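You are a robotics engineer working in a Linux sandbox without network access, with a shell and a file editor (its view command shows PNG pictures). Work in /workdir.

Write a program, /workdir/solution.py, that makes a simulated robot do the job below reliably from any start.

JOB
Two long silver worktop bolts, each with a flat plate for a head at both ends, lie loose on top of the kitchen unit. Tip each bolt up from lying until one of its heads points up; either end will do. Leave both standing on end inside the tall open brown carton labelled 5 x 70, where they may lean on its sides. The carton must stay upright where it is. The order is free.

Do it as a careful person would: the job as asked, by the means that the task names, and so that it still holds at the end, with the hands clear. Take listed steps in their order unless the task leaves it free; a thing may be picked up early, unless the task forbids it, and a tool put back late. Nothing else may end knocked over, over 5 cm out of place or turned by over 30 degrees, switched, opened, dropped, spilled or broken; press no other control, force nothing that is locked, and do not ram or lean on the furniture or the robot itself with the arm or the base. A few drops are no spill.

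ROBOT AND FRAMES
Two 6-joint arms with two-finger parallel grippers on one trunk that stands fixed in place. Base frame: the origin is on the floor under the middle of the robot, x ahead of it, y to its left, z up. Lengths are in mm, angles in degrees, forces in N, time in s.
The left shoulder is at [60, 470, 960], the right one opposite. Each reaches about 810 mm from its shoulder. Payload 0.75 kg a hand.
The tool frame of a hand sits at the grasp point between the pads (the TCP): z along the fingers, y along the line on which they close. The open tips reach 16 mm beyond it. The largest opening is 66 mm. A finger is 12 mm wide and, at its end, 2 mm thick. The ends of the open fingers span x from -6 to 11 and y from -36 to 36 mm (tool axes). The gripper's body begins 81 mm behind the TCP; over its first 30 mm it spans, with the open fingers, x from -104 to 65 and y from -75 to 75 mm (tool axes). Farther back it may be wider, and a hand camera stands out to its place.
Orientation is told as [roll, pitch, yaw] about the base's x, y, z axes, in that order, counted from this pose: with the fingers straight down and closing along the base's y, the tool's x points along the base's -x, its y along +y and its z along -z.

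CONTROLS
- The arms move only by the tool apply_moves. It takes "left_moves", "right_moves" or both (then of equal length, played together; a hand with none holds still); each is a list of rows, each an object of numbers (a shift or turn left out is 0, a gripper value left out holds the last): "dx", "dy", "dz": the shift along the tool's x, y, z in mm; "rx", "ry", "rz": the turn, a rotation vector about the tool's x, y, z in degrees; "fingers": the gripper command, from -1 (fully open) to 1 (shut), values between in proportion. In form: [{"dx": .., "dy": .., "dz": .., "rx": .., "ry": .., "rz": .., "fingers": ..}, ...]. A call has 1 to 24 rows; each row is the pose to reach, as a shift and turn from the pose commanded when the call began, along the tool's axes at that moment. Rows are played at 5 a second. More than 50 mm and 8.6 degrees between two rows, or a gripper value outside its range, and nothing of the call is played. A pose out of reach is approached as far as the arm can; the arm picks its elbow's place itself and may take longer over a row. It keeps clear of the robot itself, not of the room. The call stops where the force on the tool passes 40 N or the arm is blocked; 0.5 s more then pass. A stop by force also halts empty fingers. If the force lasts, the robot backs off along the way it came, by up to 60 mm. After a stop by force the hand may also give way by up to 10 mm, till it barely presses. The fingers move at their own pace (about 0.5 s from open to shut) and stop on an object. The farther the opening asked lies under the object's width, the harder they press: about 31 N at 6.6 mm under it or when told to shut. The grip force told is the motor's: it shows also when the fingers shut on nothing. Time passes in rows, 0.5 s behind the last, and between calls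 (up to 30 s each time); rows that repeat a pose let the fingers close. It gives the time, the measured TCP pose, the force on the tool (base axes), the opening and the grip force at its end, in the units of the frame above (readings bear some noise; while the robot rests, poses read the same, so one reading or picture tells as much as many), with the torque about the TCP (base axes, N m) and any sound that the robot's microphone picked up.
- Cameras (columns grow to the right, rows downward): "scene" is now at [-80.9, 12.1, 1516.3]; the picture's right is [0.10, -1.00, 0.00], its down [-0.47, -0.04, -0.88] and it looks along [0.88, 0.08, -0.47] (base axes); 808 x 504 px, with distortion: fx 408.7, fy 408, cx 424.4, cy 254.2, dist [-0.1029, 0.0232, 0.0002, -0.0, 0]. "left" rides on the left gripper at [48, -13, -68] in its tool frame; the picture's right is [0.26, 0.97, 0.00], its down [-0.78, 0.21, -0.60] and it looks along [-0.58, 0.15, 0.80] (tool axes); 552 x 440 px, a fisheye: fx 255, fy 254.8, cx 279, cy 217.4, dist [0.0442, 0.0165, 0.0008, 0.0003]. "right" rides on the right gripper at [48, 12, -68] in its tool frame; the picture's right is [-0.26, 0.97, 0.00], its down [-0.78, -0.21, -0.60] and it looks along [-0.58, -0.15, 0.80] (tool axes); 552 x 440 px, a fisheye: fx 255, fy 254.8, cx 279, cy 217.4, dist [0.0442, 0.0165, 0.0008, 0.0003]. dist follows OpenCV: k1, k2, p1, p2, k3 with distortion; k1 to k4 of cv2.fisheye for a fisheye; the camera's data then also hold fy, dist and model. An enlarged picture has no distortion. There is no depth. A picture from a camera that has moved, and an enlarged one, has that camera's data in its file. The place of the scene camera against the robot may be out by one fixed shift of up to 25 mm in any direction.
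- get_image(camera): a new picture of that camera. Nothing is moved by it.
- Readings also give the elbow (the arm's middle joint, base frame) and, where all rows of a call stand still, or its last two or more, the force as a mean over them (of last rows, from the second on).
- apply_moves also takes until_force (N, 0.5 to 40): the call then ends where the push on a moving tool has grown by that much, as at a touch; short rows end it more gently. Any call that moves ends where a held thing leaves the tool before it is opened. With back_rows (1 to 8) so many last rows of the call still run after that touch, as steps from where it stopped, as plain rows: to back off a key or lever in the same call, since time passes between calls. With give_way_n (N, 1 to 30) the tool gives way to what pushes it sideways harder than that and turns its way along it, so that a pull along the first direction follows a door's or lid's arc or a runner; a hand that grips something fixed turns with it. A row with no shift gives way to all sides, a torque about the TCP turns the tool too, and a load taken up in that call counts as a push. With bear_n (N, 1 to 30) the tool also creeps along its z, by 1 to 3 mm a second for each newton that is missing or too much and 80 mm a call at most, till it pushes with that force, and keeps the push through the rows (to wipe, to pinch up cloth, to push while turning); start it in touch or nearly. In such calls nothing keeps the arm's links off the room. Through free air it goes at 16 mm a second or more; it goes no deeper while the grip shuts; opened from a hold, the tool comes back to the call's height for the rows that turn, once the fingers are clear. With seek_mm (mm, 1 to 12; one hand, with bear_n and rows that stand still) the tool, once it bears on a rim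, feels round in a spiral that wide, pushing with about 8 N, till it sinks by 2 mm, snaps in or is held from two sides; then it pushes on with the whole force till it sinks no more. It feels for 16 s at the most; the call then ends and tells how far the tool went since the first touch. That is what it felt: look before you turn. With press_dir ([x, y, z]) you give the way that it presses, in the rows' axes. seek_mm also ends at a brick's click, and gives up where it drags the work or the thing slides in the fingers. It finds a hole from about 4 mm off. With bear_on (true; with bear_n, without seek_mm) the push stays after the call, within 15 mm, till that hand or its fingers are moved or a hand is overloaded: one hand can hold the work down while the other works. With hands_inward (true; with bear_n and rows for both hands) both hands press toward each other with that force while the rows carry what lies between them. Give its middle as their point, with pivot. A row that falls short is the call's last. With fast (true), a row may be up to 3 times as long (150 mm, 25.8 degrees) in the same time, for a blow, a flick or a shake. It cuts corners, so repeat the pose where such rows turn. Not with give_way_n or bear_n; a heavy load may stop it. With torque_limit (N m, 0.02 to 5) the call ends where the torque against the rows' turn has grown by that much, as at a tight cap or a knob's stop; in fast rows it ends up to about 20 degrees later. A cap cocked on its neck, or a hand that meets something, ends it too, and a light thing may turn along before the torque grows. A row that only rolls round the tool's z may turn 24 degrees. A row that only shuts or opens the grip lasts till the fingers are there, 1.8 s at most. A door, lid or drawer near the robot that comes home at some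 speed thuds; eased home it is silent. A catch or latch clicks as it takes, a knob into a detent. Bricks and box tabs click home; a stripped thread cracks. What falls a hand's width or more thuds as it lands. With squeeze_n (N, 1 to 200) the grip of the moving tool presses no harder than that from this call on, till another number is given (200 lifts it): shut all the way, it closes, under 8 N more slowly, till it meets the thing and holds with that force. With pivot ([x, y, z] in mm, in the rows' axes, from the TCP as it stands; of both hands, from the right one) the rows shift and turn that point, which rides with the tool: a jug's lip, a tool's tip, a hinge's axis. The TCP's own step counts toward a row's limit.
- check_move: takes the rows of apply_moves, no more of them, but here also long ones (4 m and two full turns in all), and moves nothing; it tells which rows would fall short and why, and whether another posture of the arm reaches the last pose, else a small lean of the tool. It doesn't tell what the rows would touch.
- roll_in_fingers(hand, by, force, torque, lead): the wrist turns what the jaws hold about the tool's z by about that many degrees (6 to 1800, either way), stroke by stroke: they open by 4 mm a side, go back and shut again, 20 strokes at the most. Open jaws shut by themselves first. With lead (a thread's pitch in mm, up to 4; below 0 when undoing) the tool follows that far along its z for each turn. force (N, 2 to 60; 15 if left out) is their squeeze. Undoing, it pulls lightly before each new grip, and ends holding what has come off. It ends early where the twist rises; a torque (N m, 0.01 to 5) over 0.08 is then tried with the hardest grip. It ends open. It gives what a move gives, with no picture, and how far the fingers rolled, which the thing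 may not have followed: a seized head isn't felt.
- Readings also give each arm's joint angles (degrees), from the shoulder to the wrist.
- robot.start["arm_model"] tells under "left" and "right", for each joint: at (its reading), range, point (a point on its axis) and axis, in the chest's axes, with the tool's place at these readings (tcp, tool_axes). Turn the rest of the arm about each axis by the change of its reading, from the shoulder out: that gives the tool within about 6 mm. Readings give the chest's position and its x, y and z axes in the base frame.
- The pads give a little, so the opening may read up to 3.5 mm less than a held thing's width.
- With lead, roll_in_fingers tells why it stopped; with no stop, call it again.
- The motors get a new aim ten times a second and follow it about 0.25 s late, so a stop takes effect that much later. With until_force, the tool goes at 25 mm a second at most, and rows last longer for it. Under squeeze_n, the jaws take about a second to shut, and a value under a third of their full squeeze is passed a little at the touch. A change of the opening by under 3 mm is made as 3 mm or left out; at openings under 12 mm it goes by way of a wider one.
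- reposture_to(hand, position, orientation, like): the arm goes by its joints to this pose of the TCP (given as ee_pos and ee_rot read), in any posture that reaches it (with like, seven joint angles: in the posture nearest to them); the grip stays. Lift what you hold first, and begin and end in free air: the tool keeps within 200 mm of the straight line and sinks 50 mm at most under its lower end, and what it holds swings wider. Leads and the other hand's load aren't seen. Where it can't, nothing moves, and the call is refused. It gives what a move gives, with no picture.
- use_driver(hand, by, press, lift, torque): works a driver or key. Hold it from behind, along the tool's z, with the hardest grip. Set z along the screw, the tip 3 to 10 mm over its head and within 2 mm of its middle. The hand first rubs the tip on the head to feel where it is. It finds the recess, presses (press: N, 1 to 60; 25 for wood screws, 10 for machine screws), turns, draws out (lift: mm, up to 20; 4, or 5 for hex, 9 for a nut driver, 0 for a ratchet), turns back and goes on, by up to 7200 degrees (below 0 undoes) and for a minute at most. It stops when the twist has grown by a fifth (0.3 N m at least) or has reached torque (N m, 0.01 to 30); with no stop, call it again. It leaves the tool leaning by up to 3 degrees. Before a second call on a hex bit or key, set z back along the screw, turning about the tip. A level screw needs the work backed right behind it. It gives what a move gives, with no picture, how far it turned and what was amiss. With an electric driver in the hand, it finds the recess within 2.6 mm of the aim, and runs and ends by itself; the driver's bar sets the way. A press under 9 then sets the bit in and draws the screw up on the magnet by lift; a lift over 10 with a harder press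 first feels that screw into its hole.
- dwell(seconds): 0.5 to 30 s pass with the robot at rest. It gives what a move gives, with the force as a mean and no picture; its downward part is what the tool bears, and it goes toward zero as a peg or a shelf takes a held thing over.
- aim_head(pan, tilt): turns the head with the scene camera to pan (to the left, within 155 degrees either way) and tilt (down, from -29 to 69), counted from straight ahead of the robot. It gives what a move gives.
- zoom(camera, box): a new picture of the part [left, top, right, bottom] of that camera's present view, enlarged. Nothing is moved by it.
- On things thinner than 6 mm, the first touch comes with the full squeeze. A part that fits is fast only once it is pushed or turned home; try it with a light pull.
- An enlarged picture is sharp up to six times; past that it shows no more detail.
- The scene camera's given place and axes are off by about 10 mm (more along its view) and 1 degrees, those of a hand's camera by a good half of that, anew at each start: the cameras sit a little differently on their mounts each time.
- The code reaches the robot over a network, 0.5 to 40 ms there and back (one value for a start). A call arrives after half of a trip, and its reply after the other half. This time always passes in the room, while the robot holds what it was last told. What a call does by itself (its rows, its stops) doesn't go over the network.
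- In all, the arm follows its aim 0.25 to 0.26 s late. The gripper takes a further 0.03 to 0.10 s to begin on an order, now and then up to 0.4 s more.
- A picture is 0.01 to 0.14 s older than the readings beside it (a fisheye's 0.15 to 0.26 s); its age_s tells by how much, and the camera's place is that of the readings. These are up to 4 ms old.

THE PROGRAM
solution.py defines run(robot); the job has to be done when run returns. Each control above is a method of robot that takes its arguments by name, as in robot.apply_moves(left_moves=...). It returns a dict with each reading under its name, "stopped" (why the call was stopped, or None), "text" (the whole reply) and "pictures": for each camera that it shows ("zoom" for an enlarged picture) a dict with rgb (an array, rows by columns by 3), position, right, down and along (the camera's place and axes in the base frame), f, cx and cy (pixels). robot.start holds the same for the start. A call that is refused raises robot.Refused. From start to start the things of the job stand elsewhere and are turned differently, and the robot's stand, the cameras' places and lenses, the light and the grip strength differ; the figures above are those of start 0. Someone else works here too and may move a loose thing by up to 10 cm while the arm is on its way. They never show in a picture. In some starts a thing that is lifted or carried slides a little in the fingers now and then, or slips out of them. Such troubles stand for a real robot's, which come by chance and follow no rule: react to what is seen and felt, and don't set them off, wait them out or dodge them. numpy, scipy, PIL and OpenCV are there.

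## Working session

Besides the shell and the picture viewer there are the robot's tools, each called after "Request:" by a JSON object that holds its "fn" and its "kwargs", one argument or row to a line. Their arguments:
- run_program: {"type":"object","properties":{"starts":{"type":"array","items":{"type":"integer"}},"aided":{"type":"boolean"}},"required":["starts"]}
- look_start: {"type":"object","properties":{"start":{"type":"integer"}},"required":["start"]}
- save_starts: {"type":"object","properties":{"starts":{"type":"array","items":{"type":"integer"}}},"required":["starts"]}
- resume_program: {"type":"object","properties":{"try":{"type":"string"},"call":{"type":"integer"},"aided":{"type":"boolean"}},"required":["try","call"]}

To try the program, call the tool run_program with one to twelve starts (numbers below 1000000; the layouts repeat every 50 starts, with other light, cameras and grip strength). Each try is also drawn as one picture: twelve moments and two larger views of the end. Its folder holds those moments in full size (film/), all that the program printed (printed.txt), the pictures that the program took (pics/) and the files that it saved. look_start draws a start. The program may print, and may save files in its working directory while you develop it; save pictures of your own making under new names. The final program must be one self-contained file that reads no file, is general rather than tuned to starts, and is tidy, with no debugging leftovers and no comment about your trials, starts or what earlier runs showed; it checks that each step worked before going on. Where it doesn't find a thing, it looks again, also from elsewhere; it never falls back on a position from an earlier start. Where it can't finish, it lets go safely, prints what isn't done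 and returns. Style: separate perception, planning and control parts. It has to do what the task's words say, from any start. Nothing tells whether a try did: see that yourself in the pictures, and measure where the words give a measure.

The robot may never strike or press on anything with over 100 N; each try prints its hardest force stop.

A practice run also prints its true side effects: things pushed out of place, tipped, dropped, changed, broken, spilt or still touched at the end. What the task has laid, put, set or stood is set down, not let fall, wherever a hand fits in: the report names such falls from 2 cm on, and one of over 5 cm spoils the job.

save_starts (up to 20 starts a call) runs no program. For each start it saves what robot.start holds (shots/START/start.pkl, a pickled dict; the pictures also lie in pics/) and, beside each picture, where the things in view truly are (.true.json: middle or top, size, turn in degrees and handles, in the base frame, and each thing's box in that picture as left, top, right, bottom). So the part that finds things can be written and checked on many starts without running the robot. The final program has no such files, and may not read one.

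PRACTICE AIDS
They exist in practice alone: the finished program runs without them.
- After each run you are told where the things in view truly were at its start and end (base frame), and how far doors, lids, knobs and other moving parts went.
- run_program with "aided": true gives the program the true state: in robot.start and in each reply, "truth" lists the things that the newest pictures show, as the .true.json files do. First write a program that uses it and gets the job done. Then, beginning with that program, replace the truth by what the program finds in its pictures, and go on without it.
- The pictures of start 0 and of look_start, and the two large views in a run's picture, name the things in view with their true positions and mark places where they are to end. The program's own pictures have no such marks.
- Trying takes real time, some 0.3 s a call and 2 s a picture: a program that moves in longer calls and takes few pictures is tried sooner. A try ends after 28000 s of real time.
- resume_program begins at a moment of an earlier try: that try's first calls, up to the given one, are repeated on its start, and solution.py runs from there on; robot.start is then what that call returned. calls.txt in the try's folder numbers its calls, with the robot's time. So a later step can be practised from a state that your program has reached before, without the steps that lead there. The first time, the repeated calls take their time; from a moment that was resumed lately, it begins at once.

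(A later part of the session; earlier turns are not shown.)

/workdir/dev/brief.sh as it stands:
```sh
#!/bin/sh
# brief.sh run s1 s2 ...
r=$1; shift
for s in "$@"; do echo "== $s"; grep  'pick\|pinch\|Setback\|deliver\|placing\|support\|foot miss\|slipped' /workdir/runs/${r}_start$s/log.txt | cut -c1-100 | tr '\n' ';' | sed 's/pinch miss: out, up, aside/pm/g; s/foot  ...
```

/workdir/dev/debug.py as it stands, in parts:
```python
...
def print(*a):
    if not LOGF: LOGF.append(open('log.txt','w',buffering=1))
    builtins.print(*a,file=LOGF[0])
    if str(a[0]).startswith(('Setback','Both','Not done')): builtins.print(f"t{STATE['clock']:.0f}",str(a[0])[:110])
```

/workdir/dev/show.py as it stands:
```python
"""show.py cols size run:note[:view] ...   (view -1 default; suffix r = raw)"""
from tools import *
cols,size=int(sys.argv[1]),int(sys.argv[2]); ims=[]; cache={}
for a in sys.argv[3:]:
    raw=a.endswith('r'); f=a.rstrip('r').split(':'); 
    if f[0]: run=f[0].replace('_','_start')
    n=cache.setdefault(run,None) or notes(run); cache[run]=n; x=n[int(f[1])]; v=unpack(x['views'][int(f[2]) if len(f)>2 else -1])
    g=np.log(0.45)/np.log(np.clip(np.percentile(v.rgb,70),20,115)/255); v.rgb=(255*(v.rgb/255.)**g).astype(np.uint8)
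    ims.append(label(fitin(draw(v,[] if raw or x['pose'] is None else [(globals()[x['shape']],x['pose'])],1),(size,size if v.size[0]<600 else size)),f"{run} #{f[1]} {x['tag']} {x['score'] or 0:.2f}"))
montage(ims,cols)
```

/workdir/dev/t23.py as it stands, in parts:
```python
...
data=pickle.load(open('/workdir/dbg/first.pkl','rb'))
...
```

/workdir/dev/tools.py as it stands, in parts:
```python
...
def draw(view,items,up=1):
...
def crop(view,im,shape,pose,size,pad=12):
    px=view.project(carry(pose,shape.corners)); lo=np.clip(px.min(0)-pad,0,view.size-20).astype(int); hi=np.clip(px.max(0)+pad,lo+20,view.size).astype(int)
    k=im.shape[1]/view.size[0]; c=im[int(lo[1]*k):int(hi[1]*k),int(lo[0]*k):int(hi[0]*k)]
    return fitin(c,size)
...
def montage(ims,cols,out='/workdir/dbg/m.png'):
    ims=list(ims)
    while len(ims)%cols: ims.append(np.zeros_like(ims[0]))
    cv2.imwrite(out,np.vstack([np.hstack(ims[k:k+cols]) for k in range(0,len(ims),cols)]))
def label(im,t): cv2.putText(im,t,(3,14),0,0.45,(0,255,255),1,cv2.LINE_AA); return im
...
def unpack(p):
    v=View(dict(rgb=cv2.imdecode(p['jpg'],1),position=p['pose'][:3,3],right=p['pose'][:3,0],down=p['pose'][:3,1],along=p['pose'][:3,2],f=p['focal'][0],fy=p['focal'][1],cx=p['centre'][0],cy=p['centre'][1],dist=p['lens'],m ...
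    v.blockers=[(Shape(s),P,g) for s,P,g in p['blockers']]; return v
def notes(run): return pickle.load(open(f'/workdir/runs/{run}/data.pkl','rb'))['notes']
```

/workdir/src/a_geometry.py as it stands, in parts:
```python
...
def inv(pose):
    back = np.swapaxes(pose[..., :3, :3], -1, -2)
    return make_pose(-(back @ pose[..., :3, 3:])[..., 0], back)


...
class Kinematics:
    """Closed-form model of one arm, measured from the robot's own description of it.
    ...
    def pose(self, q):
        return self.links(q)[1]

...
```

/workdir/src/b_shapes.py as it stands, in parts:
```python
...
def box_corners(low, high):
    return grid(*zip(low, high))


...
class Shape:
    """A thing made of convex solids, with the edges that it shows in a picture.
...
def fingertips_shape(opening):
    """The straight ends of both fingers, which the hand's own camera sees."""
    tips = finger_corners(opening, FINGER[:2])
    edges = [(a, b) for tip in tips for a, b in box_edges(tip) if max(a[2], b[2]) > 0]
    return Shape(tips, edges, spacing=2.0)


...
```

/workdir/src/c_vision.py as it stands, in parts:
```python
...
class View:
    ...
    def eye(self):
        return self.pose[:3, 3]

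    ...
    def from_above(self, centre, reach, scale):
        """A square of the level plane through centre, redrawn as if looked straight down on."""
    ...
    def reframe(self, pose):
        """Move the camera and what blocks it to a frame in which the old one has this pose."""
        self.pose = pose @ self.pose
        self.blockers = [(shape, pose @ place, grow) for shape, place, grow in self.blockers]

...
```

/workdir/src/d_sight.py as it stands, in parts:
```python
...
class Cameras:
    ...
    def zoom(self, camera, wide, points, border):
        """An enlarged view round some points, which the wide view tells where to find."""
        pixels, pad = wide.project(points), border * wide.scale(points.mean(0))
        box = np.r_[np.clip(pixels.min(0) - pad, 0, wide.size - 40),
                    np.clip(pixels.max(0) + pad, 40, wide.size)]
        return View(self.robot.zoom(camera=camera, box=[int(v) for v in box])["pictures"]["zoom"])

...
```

View /workdir/runs/018_start29/film.png

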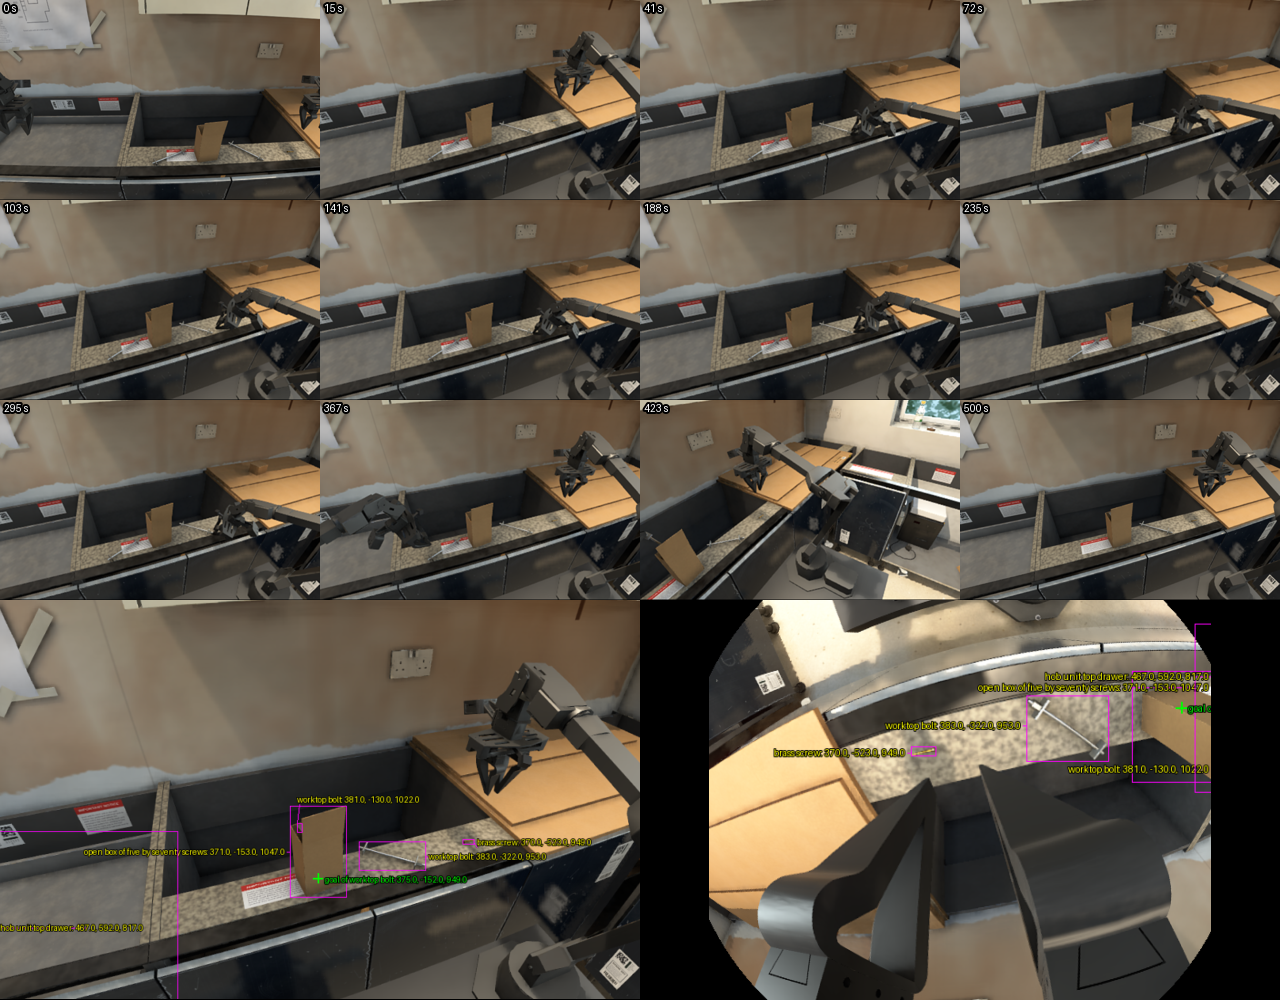

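```bash
cd /workdir/dev && python show.py 3 560 018_29:8 :8:0r :17 :7 :4r :3 && ls ../runs/018_start29/film/; grep "pinch miss\|^   t " ../runs/018_start29/log.txt
```

```text
00_0s.png
01_15s.png
02_41s.png
03_72s.png
04_103s.png
05_141s.png
06_188s.png
07_235s.png
08_295s.png
09_367s.png
10_423s.png
11_500s.png
pinch miss: out, up, aside [-0.1  4.9  2.4]
   t 41.0 [ 327.3 -381.   955.7] 
pinch miss: out, up, aside [-1.5  5.2  3.3]
   t 77.3 [ 326.8 -383.8  956.8] 
   t 111.4 [ 328.5 -382.   955.4] 
pinch miss: out, up, aside [-0.9  5.5  2.9]
   t 150.0 [ 325.5 -381.5  955.3] 
pinch miss: out, up, aside [0.4 5.4 2.4]
   t 191.9 [ 326.8 -383.6  955.5] 
pinch miss: out, up, aside [1.4 4.9 2.3]
   t 232.0 [ 327.8 -384.5  958.2] 
pinch miss: out, up, aside [-1.9  4.4  3.2]
   t 267.1 [ 327.2 -380.8  955.4] 
pinch miss: out, up, aside [-2.3  6.5  3.7]
   t 310.5 [ 327.8 -381.9  957. ] 
pinch miss: out, up, aside [0.6 5.5 3.4]
   t 348.5 [ 327.3 -383.3  956.4] 
pinch miss: out, up, aside [ 0.2 -1.8 -0.6]
pinch miss: out, up, aside [-1.3  4.6  3.5]
   t 491.6 [ 327.2 -382.2  956.5] 
```

View /workdir/dbg/m.png

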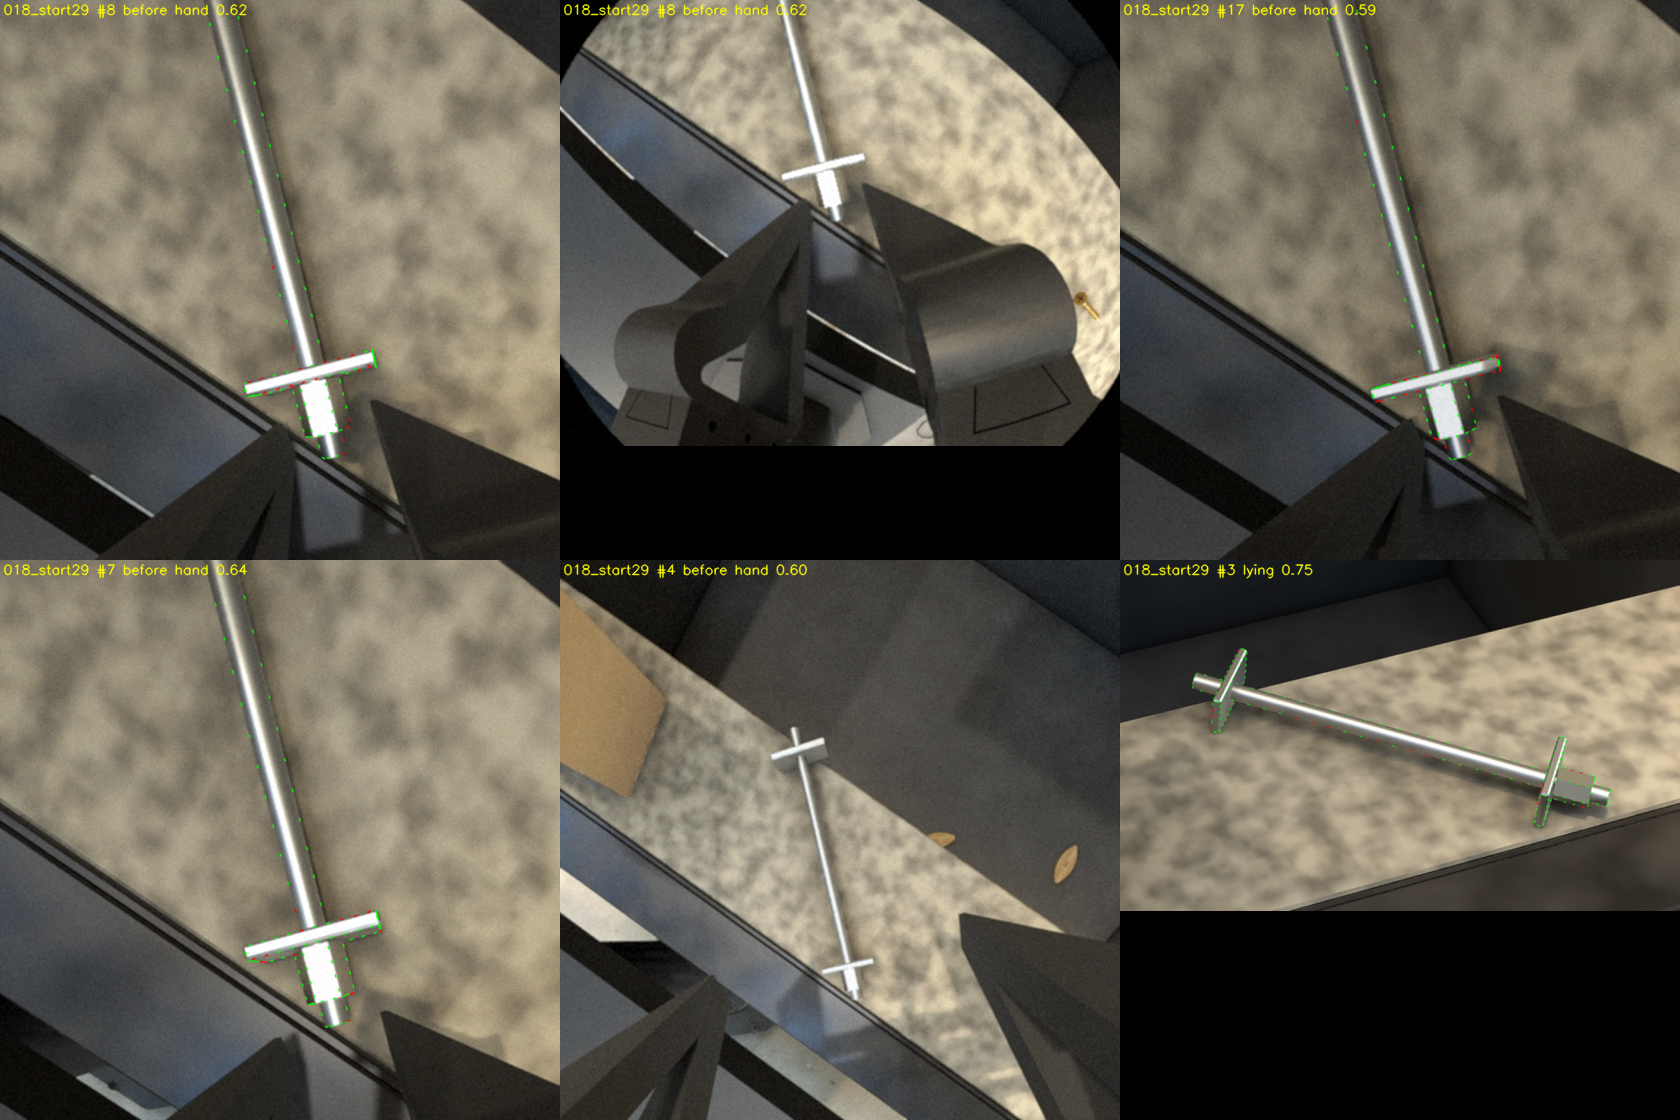

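```bash
cd /workdir/dev && cat > t28.py <<'E'
"""profile across the rail's front edge: redraw each view on the rail's plane"""
from tools import *
N=notes('018_start29')
bolt=N[3]['pose']; ims=[]
print(bolt[:3,3])
def world(k,i):
    v=unpack(N[k]['views'][i]); v.blockers=[]
    if N[k]['tag']=='before hand': v.reframe(bolt@inv(N[k]['pose']))
    return v
z0=bolt[2,3]-7.6
for k,i in ((3,0),(4,1),(6,0),(7,0),(8,0)):
    v=world(k,i); a=v.from_above(np.r_[bolt[:2,3]+[-50,-10],z0],55,6)
    print(k,'eye',v.eye-np.r_[bolt[:2,3],z0])
    ims.append(label(cv2.convertScaleAbs(a.rgb[:,:,::-1],alpha=1.8),str(k)))
montage(ims,3)
E
python t28.py
```

```text
[ 389.54 -334.15  949.23]
3 eye [-482.94  295.25  557.27]
4 eye [ -6.53 -59.39 218.66]
6 eye [-40.99 -58.32 145.04]
7 eye [-34.37 -59.36 114.1 ]
8 eye [-29.54 -53.34 102.25]
```

View /workdir/dbg/m.png

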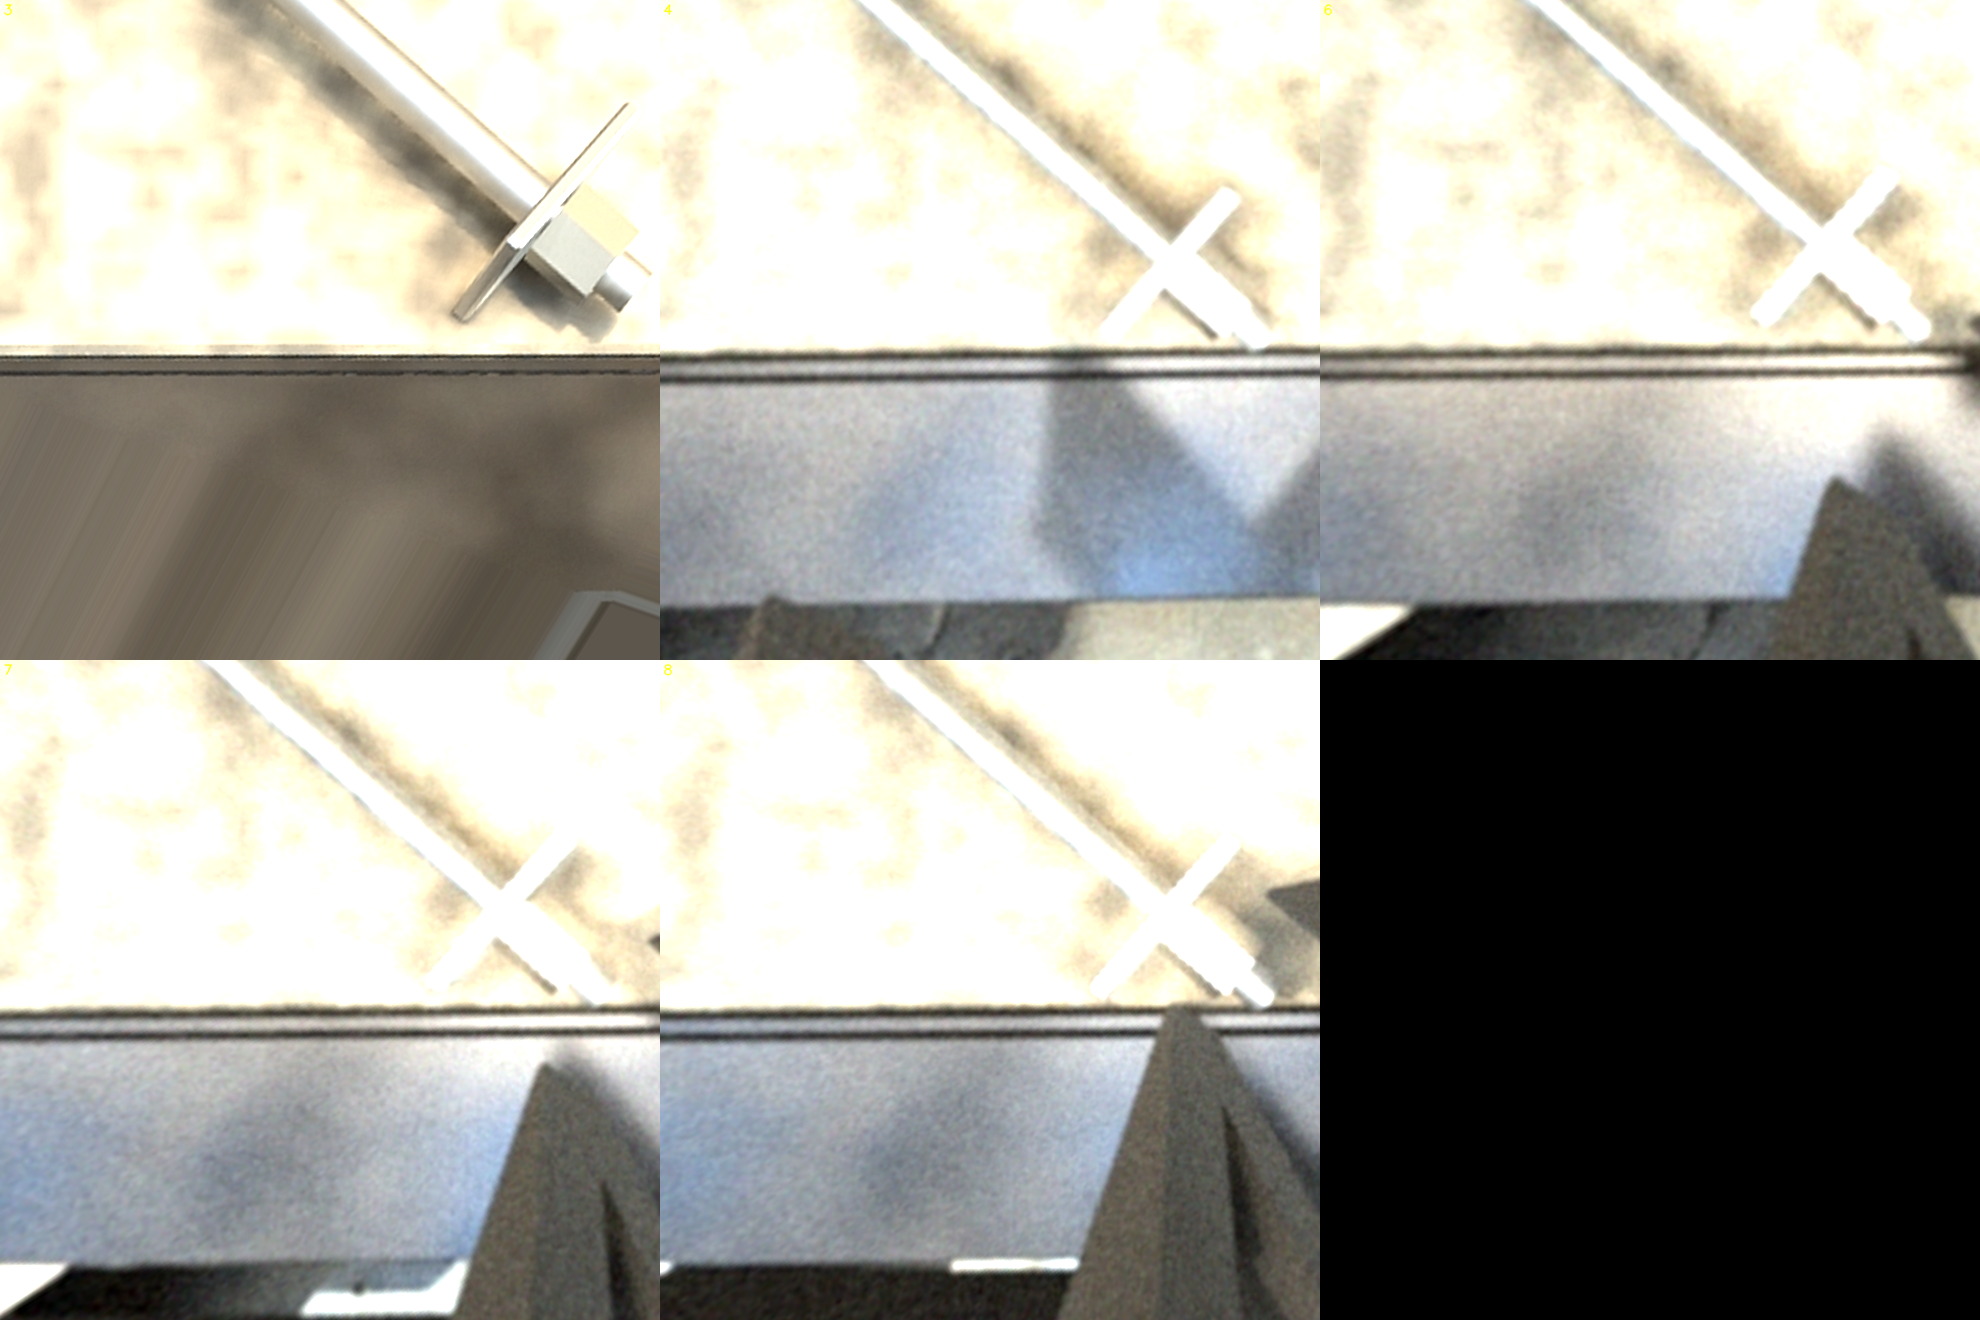

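View /workdir/runs/018_start29/film/02_41s.png

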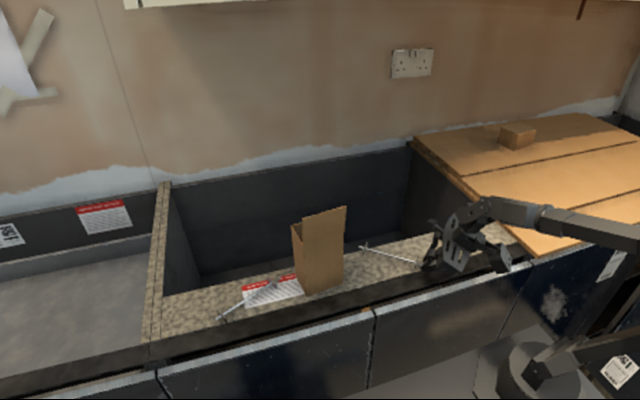

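```bash
cd /workdir && cat > solution.py <<'E'
import numpy as np
from scipy.spatial.transform import Rotation
def run(robot):
    r=robot.start
    def show(r,t=''): print(t,r['right_ee_pos'],r['right_ft_force'],r['right_wrist_torque'],r['right_joint angles'],r['stopped'] and r['stopped'][:40])
    show(r)
    R=Rotation.from_euler('xyz',r['right_ee_rot'],degrees=True).as_matrix()@np.diag([-1.,1,-1])
    d=R.T@np.array([6,7,0.]); r=robot.apply_moves(right_moves=[dict(dx=d[0],dy=d[1],dz=d[2])]*3); show(r)
    d=R.T@np.array([0,0,-2.])
    for k in range(18):
        r=robot.apply_moves(right_moves=[dict(dx=d[0],dy=d[1],dz=d[2])]*3); show(r,k)
        if r['stopped']: break
    robot.get_image(camera='right'); robot.zoom(camera='scene',box=[480,220,740,400])
E
python - <<'E'
import sys; sys.path.insert(0,'/workdir/dev')
from tools import *
L=pickle.load(open('/workdir/runs/018_start29/data.pkl','rb'))['log']
st=pickle.load(open('/workdir/shots/29/start.pkl','rb')); K=Kinematics(st,'right')
for side,path,trim,lead,j in L[:8]:
    print(side,len(path),'aim',K.pose(path[-1])[:3,3],'got',K.pose(j)[:3,3],'q',np.array(path[-1]).round(1),'err',(j-path[-1]).round(2),'lead',lead,'trim',trim)
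print(K.low,K.high)
E
```

```text
right 20 aim [ 354.16 -374.29 1069.98] got [ 352.4 -374.8 1072.4] q [  7.7 -22.4 114.2  17.2  69.7 135.8] err [ 0.04 -0.59  0.07 -0.16  0.12  0.06] lead [ 0.17 -0.9   0.5   0.25 -0.25  0.25] trim [0. 0. 0. 0. 0. 0.]
right 6 aim [ 318.46 -386.71  997.33] got [ 317.6 -387.3  998.3] q [ 10.7 -26.8 130.3  11.4  59.3 137.1] err [ 0.06 -0.55  0.28 -0.21 -0.22 -0.01] lead [ 0.17 -0.9   0.5  -0.25 -0.25  0.25] trim [0. 0. 0. 0. 0. 0.]
right 3 aim [ 323.19 -387.54  968.82] got [ 322.3 -388.3  967.9] q [  9.4 -23.9 133.9  13.8  53.4 133.5] err [-0.08 -0.25  0.4  -0.03 -0.3  -0.38] lead [-0.17  0.9   0.5   0.25 -0.25 -0.25] trim [0. 0. 0. 0. 0. 0.]
right 4 aim [ 329.82 -380.11  948.71] got [ 329.2 -381.2  955.9] q [ 10.2 -20.6 135.7  15.7  48.3 131.9] err [-0.02 -1.6   0.04 -0.4   0.22  0.05] lead [ 0.17  0.9   0.5   0.25 -0.25 -0.25] trim [0. 0. 0. 0. 0. 0.]
right 1 aim [ 329.2 -381.2  955.9] got [ 329.1 -380.9  955.8] q [ 10.2 -22.2 135.7  15.3  48.5 132. ] err [ 0.05  0.01  0.01  0.02 -0.01 -0.06] lead [0. 0. 0. 0. 0. 0.] trim [0. 0. 0. 0. 0. 0.]
right 2 aim [ 323.17 -387.08  969.45] got [ 321.9 -388.3  971. ] q [  8.3 -24.1 134.2  15.9  53.4 130.9] err [-0.13 -0.7   0.28 -0.15 -0.02 -0.3 ] lead [-0.17 -0.9  -0.5   0.25  0.25 -0.25] trim [0. 0. 0. 0. 0. 0.]
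right 1 aim [ 323.17 -387.08  969.45] got [ 323.  -387.   968.5] q [  8.3 -24.1 134.2  15.9  53.4 130.9] err [ 0.11  0.14  0.04 -0.14 -0.04  0.42] lead [ 0.17  0.9  -0.5   0.25  0.15  0.25] trim [ 0.06  0.35 -0.14  0.07  0.01  0.15]
right 9 aim [ 345.01 -362.05 1060.73] got [ 344.1 -362.2 1059.4] q [ 13.2 -22.3 114.9  12.3  69.6 141.4] err [ 0.21 -0.07  0.25 -0.32 -0.07  0.29] lead [ 0.17  0.9  -0.5  -0.25  0.25  0.25] trim [ 0.06  0.35 -0.14  0.07  0.01  0.15]
[-175. -104.    2. -175. -105. -175.] [175.  70. 178. 175. 126. 175.]
```

Request:
{"fn": "resume_program", "kwargs": {
  "try": "018_start29",
  "call": 24,
  "aided": true
}}

```text
start 29: the program ran to its end; ended at 49 s after 18 calls; force stops 1, the hardest at 44 N; side effects: none; picture: runs/019_start29/film.png
truly, at the start (base frame, mm): worktop bolt middle [383.0, -322.0, 953.0], turned -132.0 degrees; open box of five by seventy screws middle [371.0, -152.0, 1047.0], turned 97.0 degrees; worktop bolt middle [369.0, -8.0, 953.0], turned -65.0 degrees; brass screw middle [370.0, -523.0, 949.0], turned -90.0 degrees; hob unit top drawer middle [467.0, 592.0, 817.0], slid to 0.0 (shut 0.0, open 400.0)
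truly, at the end (base frame, mm): worktop bolt middle [383.0, -322.0, 953.0], turned -132.0 degrees; open box of five by seventy screws middle [371.0, -152.0, 1047.0], turned 97.0 degrees; worktop bolt middle [369.0, -8.0, 953.0], turned -65.0 degrees; brass screw middle [370.0, -523.0, 949.0], turned -90.0 degrees; hob unit top drawer middle [467.0, 592.0, 817.0], slid to 0.0 (shut 0.0, open 400.0); east base cupboard right door middle [289.0, -448.0, 555.0], turned to 0.0 degrees (shut 0.0, open 100.0); jointing biscuit middle [528.0, -341.0, 562.0], turned -46.0 degrees
truly, parts that move: hob unit top drawer slides from 0 (shut) to 400 (open) mm: 0 at the start, 0 to 0 on the way, 0 at the end; east base cupboard right door turns from 0 (shut) to 100 (open) degrees: 0 at the start, 0 to 0 on the way, 0 at the end
 [322.4, -388.4, 967.9] [1.9, -0.7, -3.2] [0.05, -0.11, -0.02] [9.3, -24.2, 0.0, 134.3, 13.8, 53.1, 133.1] None
 [325.3, -381.9, 970.1] [-9.9, -3.5, -3.5] [0.02, 0.29, 0.11] [10.9, -23.7, 0.0, 133.6, 13.2, 52.8, 134.8] None
0 [327.0, -381.5, 969.8] [-6.9, -2.4, 1.8] [-0.04, 0.39, 0.12] [11.0, -23.5, 0.0, 133.5, 13.2, 52.3, 134.8] None
1 [327.8, -381.4, 969.4] [-1.5, -2.1, 3.8] [-0.04, 0.4, 0.1] [11.0, -23.3, 0.0, 133.5, 13.2, 51.9, 134.8] None
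2 [329.3, -381.2, 968.6] [-0.3, 0.3, 7.4] [-0.16, 0.39, 0.07] [11.0, -23.2, 0.0, 133.6, 13.3, 51.5, 134.6] None
3 [329.3, -381.3, 967.3] [1.1, -1.4, 7.1] [-0.13, 0.35, 0.15] [11.0, -23.1, 0.0, 133.8, 13.3, 51.1, 134.6] None
4 [328.9, -381.4, 964.5] [0.1, -0.9, 6.8] [-0.13, 0.36, 0.1] [11.0, -23.0, 0.0, 134.3, 13.4, 50.6, 134.6] None
5 [328.8, -381.4, 962.7] [0.4, -0.8, 7.6] [-0.11, 0.4, 0.16] [11.0, -22.9, 0.0, 134.5, 13.5, 50.2, 134.5] None
6 [329.0, -381.2, 960.4] [-1.8, -0.7, 6.2] [-0.13, 0.35, 0.07] [11.0, -22.5, 0.0, 134.8, 13.6, 49.7, 134.3] None
7 [328.6, -381.2, 958.2] [0.6, -1.9, 8.5] [-0.12, 0.39, 0.12] [11.0, -22.5, 0.0, 135.2, 13.7, 49.3, 134.2] None
8 [328.4, -381.1, 956.9] [0.3, -0.8, 8.2] [-0.1, 0.4, 0.05] [11.1, -22.4, 0.0, 135.4, 13.7, 48.9, 134.1] None
9 [329.4, -381.0, 956.5] [-0.8, -1.8, 13.2] [-0.01, 0.45, 0.15] [11.1, -22.3, 0.0, 135.5, 13.8, 48.6, 133.9] None
10 [329.7, -381.0, 956.4] [-2.2, -3.6, 21.6] [0.03, 0.6, 0.22] [11.0, -22.3, 0.0, 135.5, 13.8, 48.4, 133.6] None
11 [329.8, -381.0, 956.3] [-3.7, -6.4, 26.4] [0.1, 0.67, 0.27] [11.0, -22.4, 0.0, 135.7, 13.9, 48.1, 133.5] None
12 [329.9, -381.1, 956.3] [-7.3, -8.0, 31.6] [0.15, 0.76, 0.28] [11.0, -22.5, 0.0, 135.9, 14.0, 47.8, 133.4] None
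13 [330.2, -380.8, 955.9] [-11.1, -7.9, 34.1] [0.14, 0.75, 0.29] [10.9, -22.5, 0.0, 136.0, 14.3, 47.5, 133.0] None
14 [330.1, -380.5, 956.0] [-2.1, 2.2, -2.4] [-0.06, -0.27, -0.03] [10.9, -22.6, 0.0, 136.1, 14.5, 47.4, 132.9] stopped in row 3 (right hand): the force
```

```bash
cd /workdir/dev && cat > t29.py <<'E'
from tools import *
ims=[]
for run,ks in (('018_start29',(8,17)),('018_start56',None),('018_start51',None)):
    N=notes(run)
    if ks is None:
        ks=[k-1 for k,n in enumerate(N) if n['tag']=='in hand' and N[k-1]['tag']=='before hand'][:2]
    for k in ks:
        v=unpack(N[k]['views'][1]); v.blockers=[]
        op=np.ptp(N[k]['views'][1]['blockers'][0][0][0][:,1]); 
        s=N[k]['views'][1]['blockers'][0][0]; opening=2*np.abs(s[0][:,1]).min()
        print(run,k,'opening',opening,'eye',v.eye)
        v.rgb=cv2.convertScaleAbs(v.rgb,alpha=1.5)
        tips=fingertips_shape(opening)
        ims.append(label(crop(v,draw(v,[(tips,np.eye(4))],1),Shape([box_corners([-10,-25,0],[25,25,25])]),np.eye(4),(600,450)),f'{run} {k}'))
montage(ims,2)
E
python t29.py; cd ..; dev/brief.sh 018 56 | cut -c1-200
```

```text
018_start29 8 opening 22.3 eye [ 51.34  13.83 -62.69]
018_start29 17 opening 22.3 eye [ 51.34  13.83 -62.69]
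018_start56 8 opening 22.4 eye [ 45.98 -13.23 -68.69]
018_start56 41 opening 22.1 eye [ 37.04  13.15 -59.68]
018_start51 8 opening 22.2 eye [ 41.12  14.28 -66.77]
018_start51 36 opening 21.5 eye [ 50.77  -8.27 -69.76]
== 56

pick left -1 -0.15 [0. 0. 0.];pm [1.3 -1.4 -1.2];deliver left -0.09 -1.33;placing -0.09 sight 0.8 side 100.0 foot [[-18.5 3.3 1.5]] up [-4. -11. 134.5]; fm [3.4 -0.9 -1.3]; fm [-0.4 -1.1 0.]; fm [-1.2
pick right -1 -1.15 [0. 0. 0.];pm [-0.6 -3.1 0.2];deliver right -1.52 -1.15;pm [1.2 -1.9 -2.4];deliver left -0.09 -inf;placing -0.09 sight 0.8 side 100.0 foot [[-0. 3.1 1.5]] up [0. -11. 134.6]; fm [-
```

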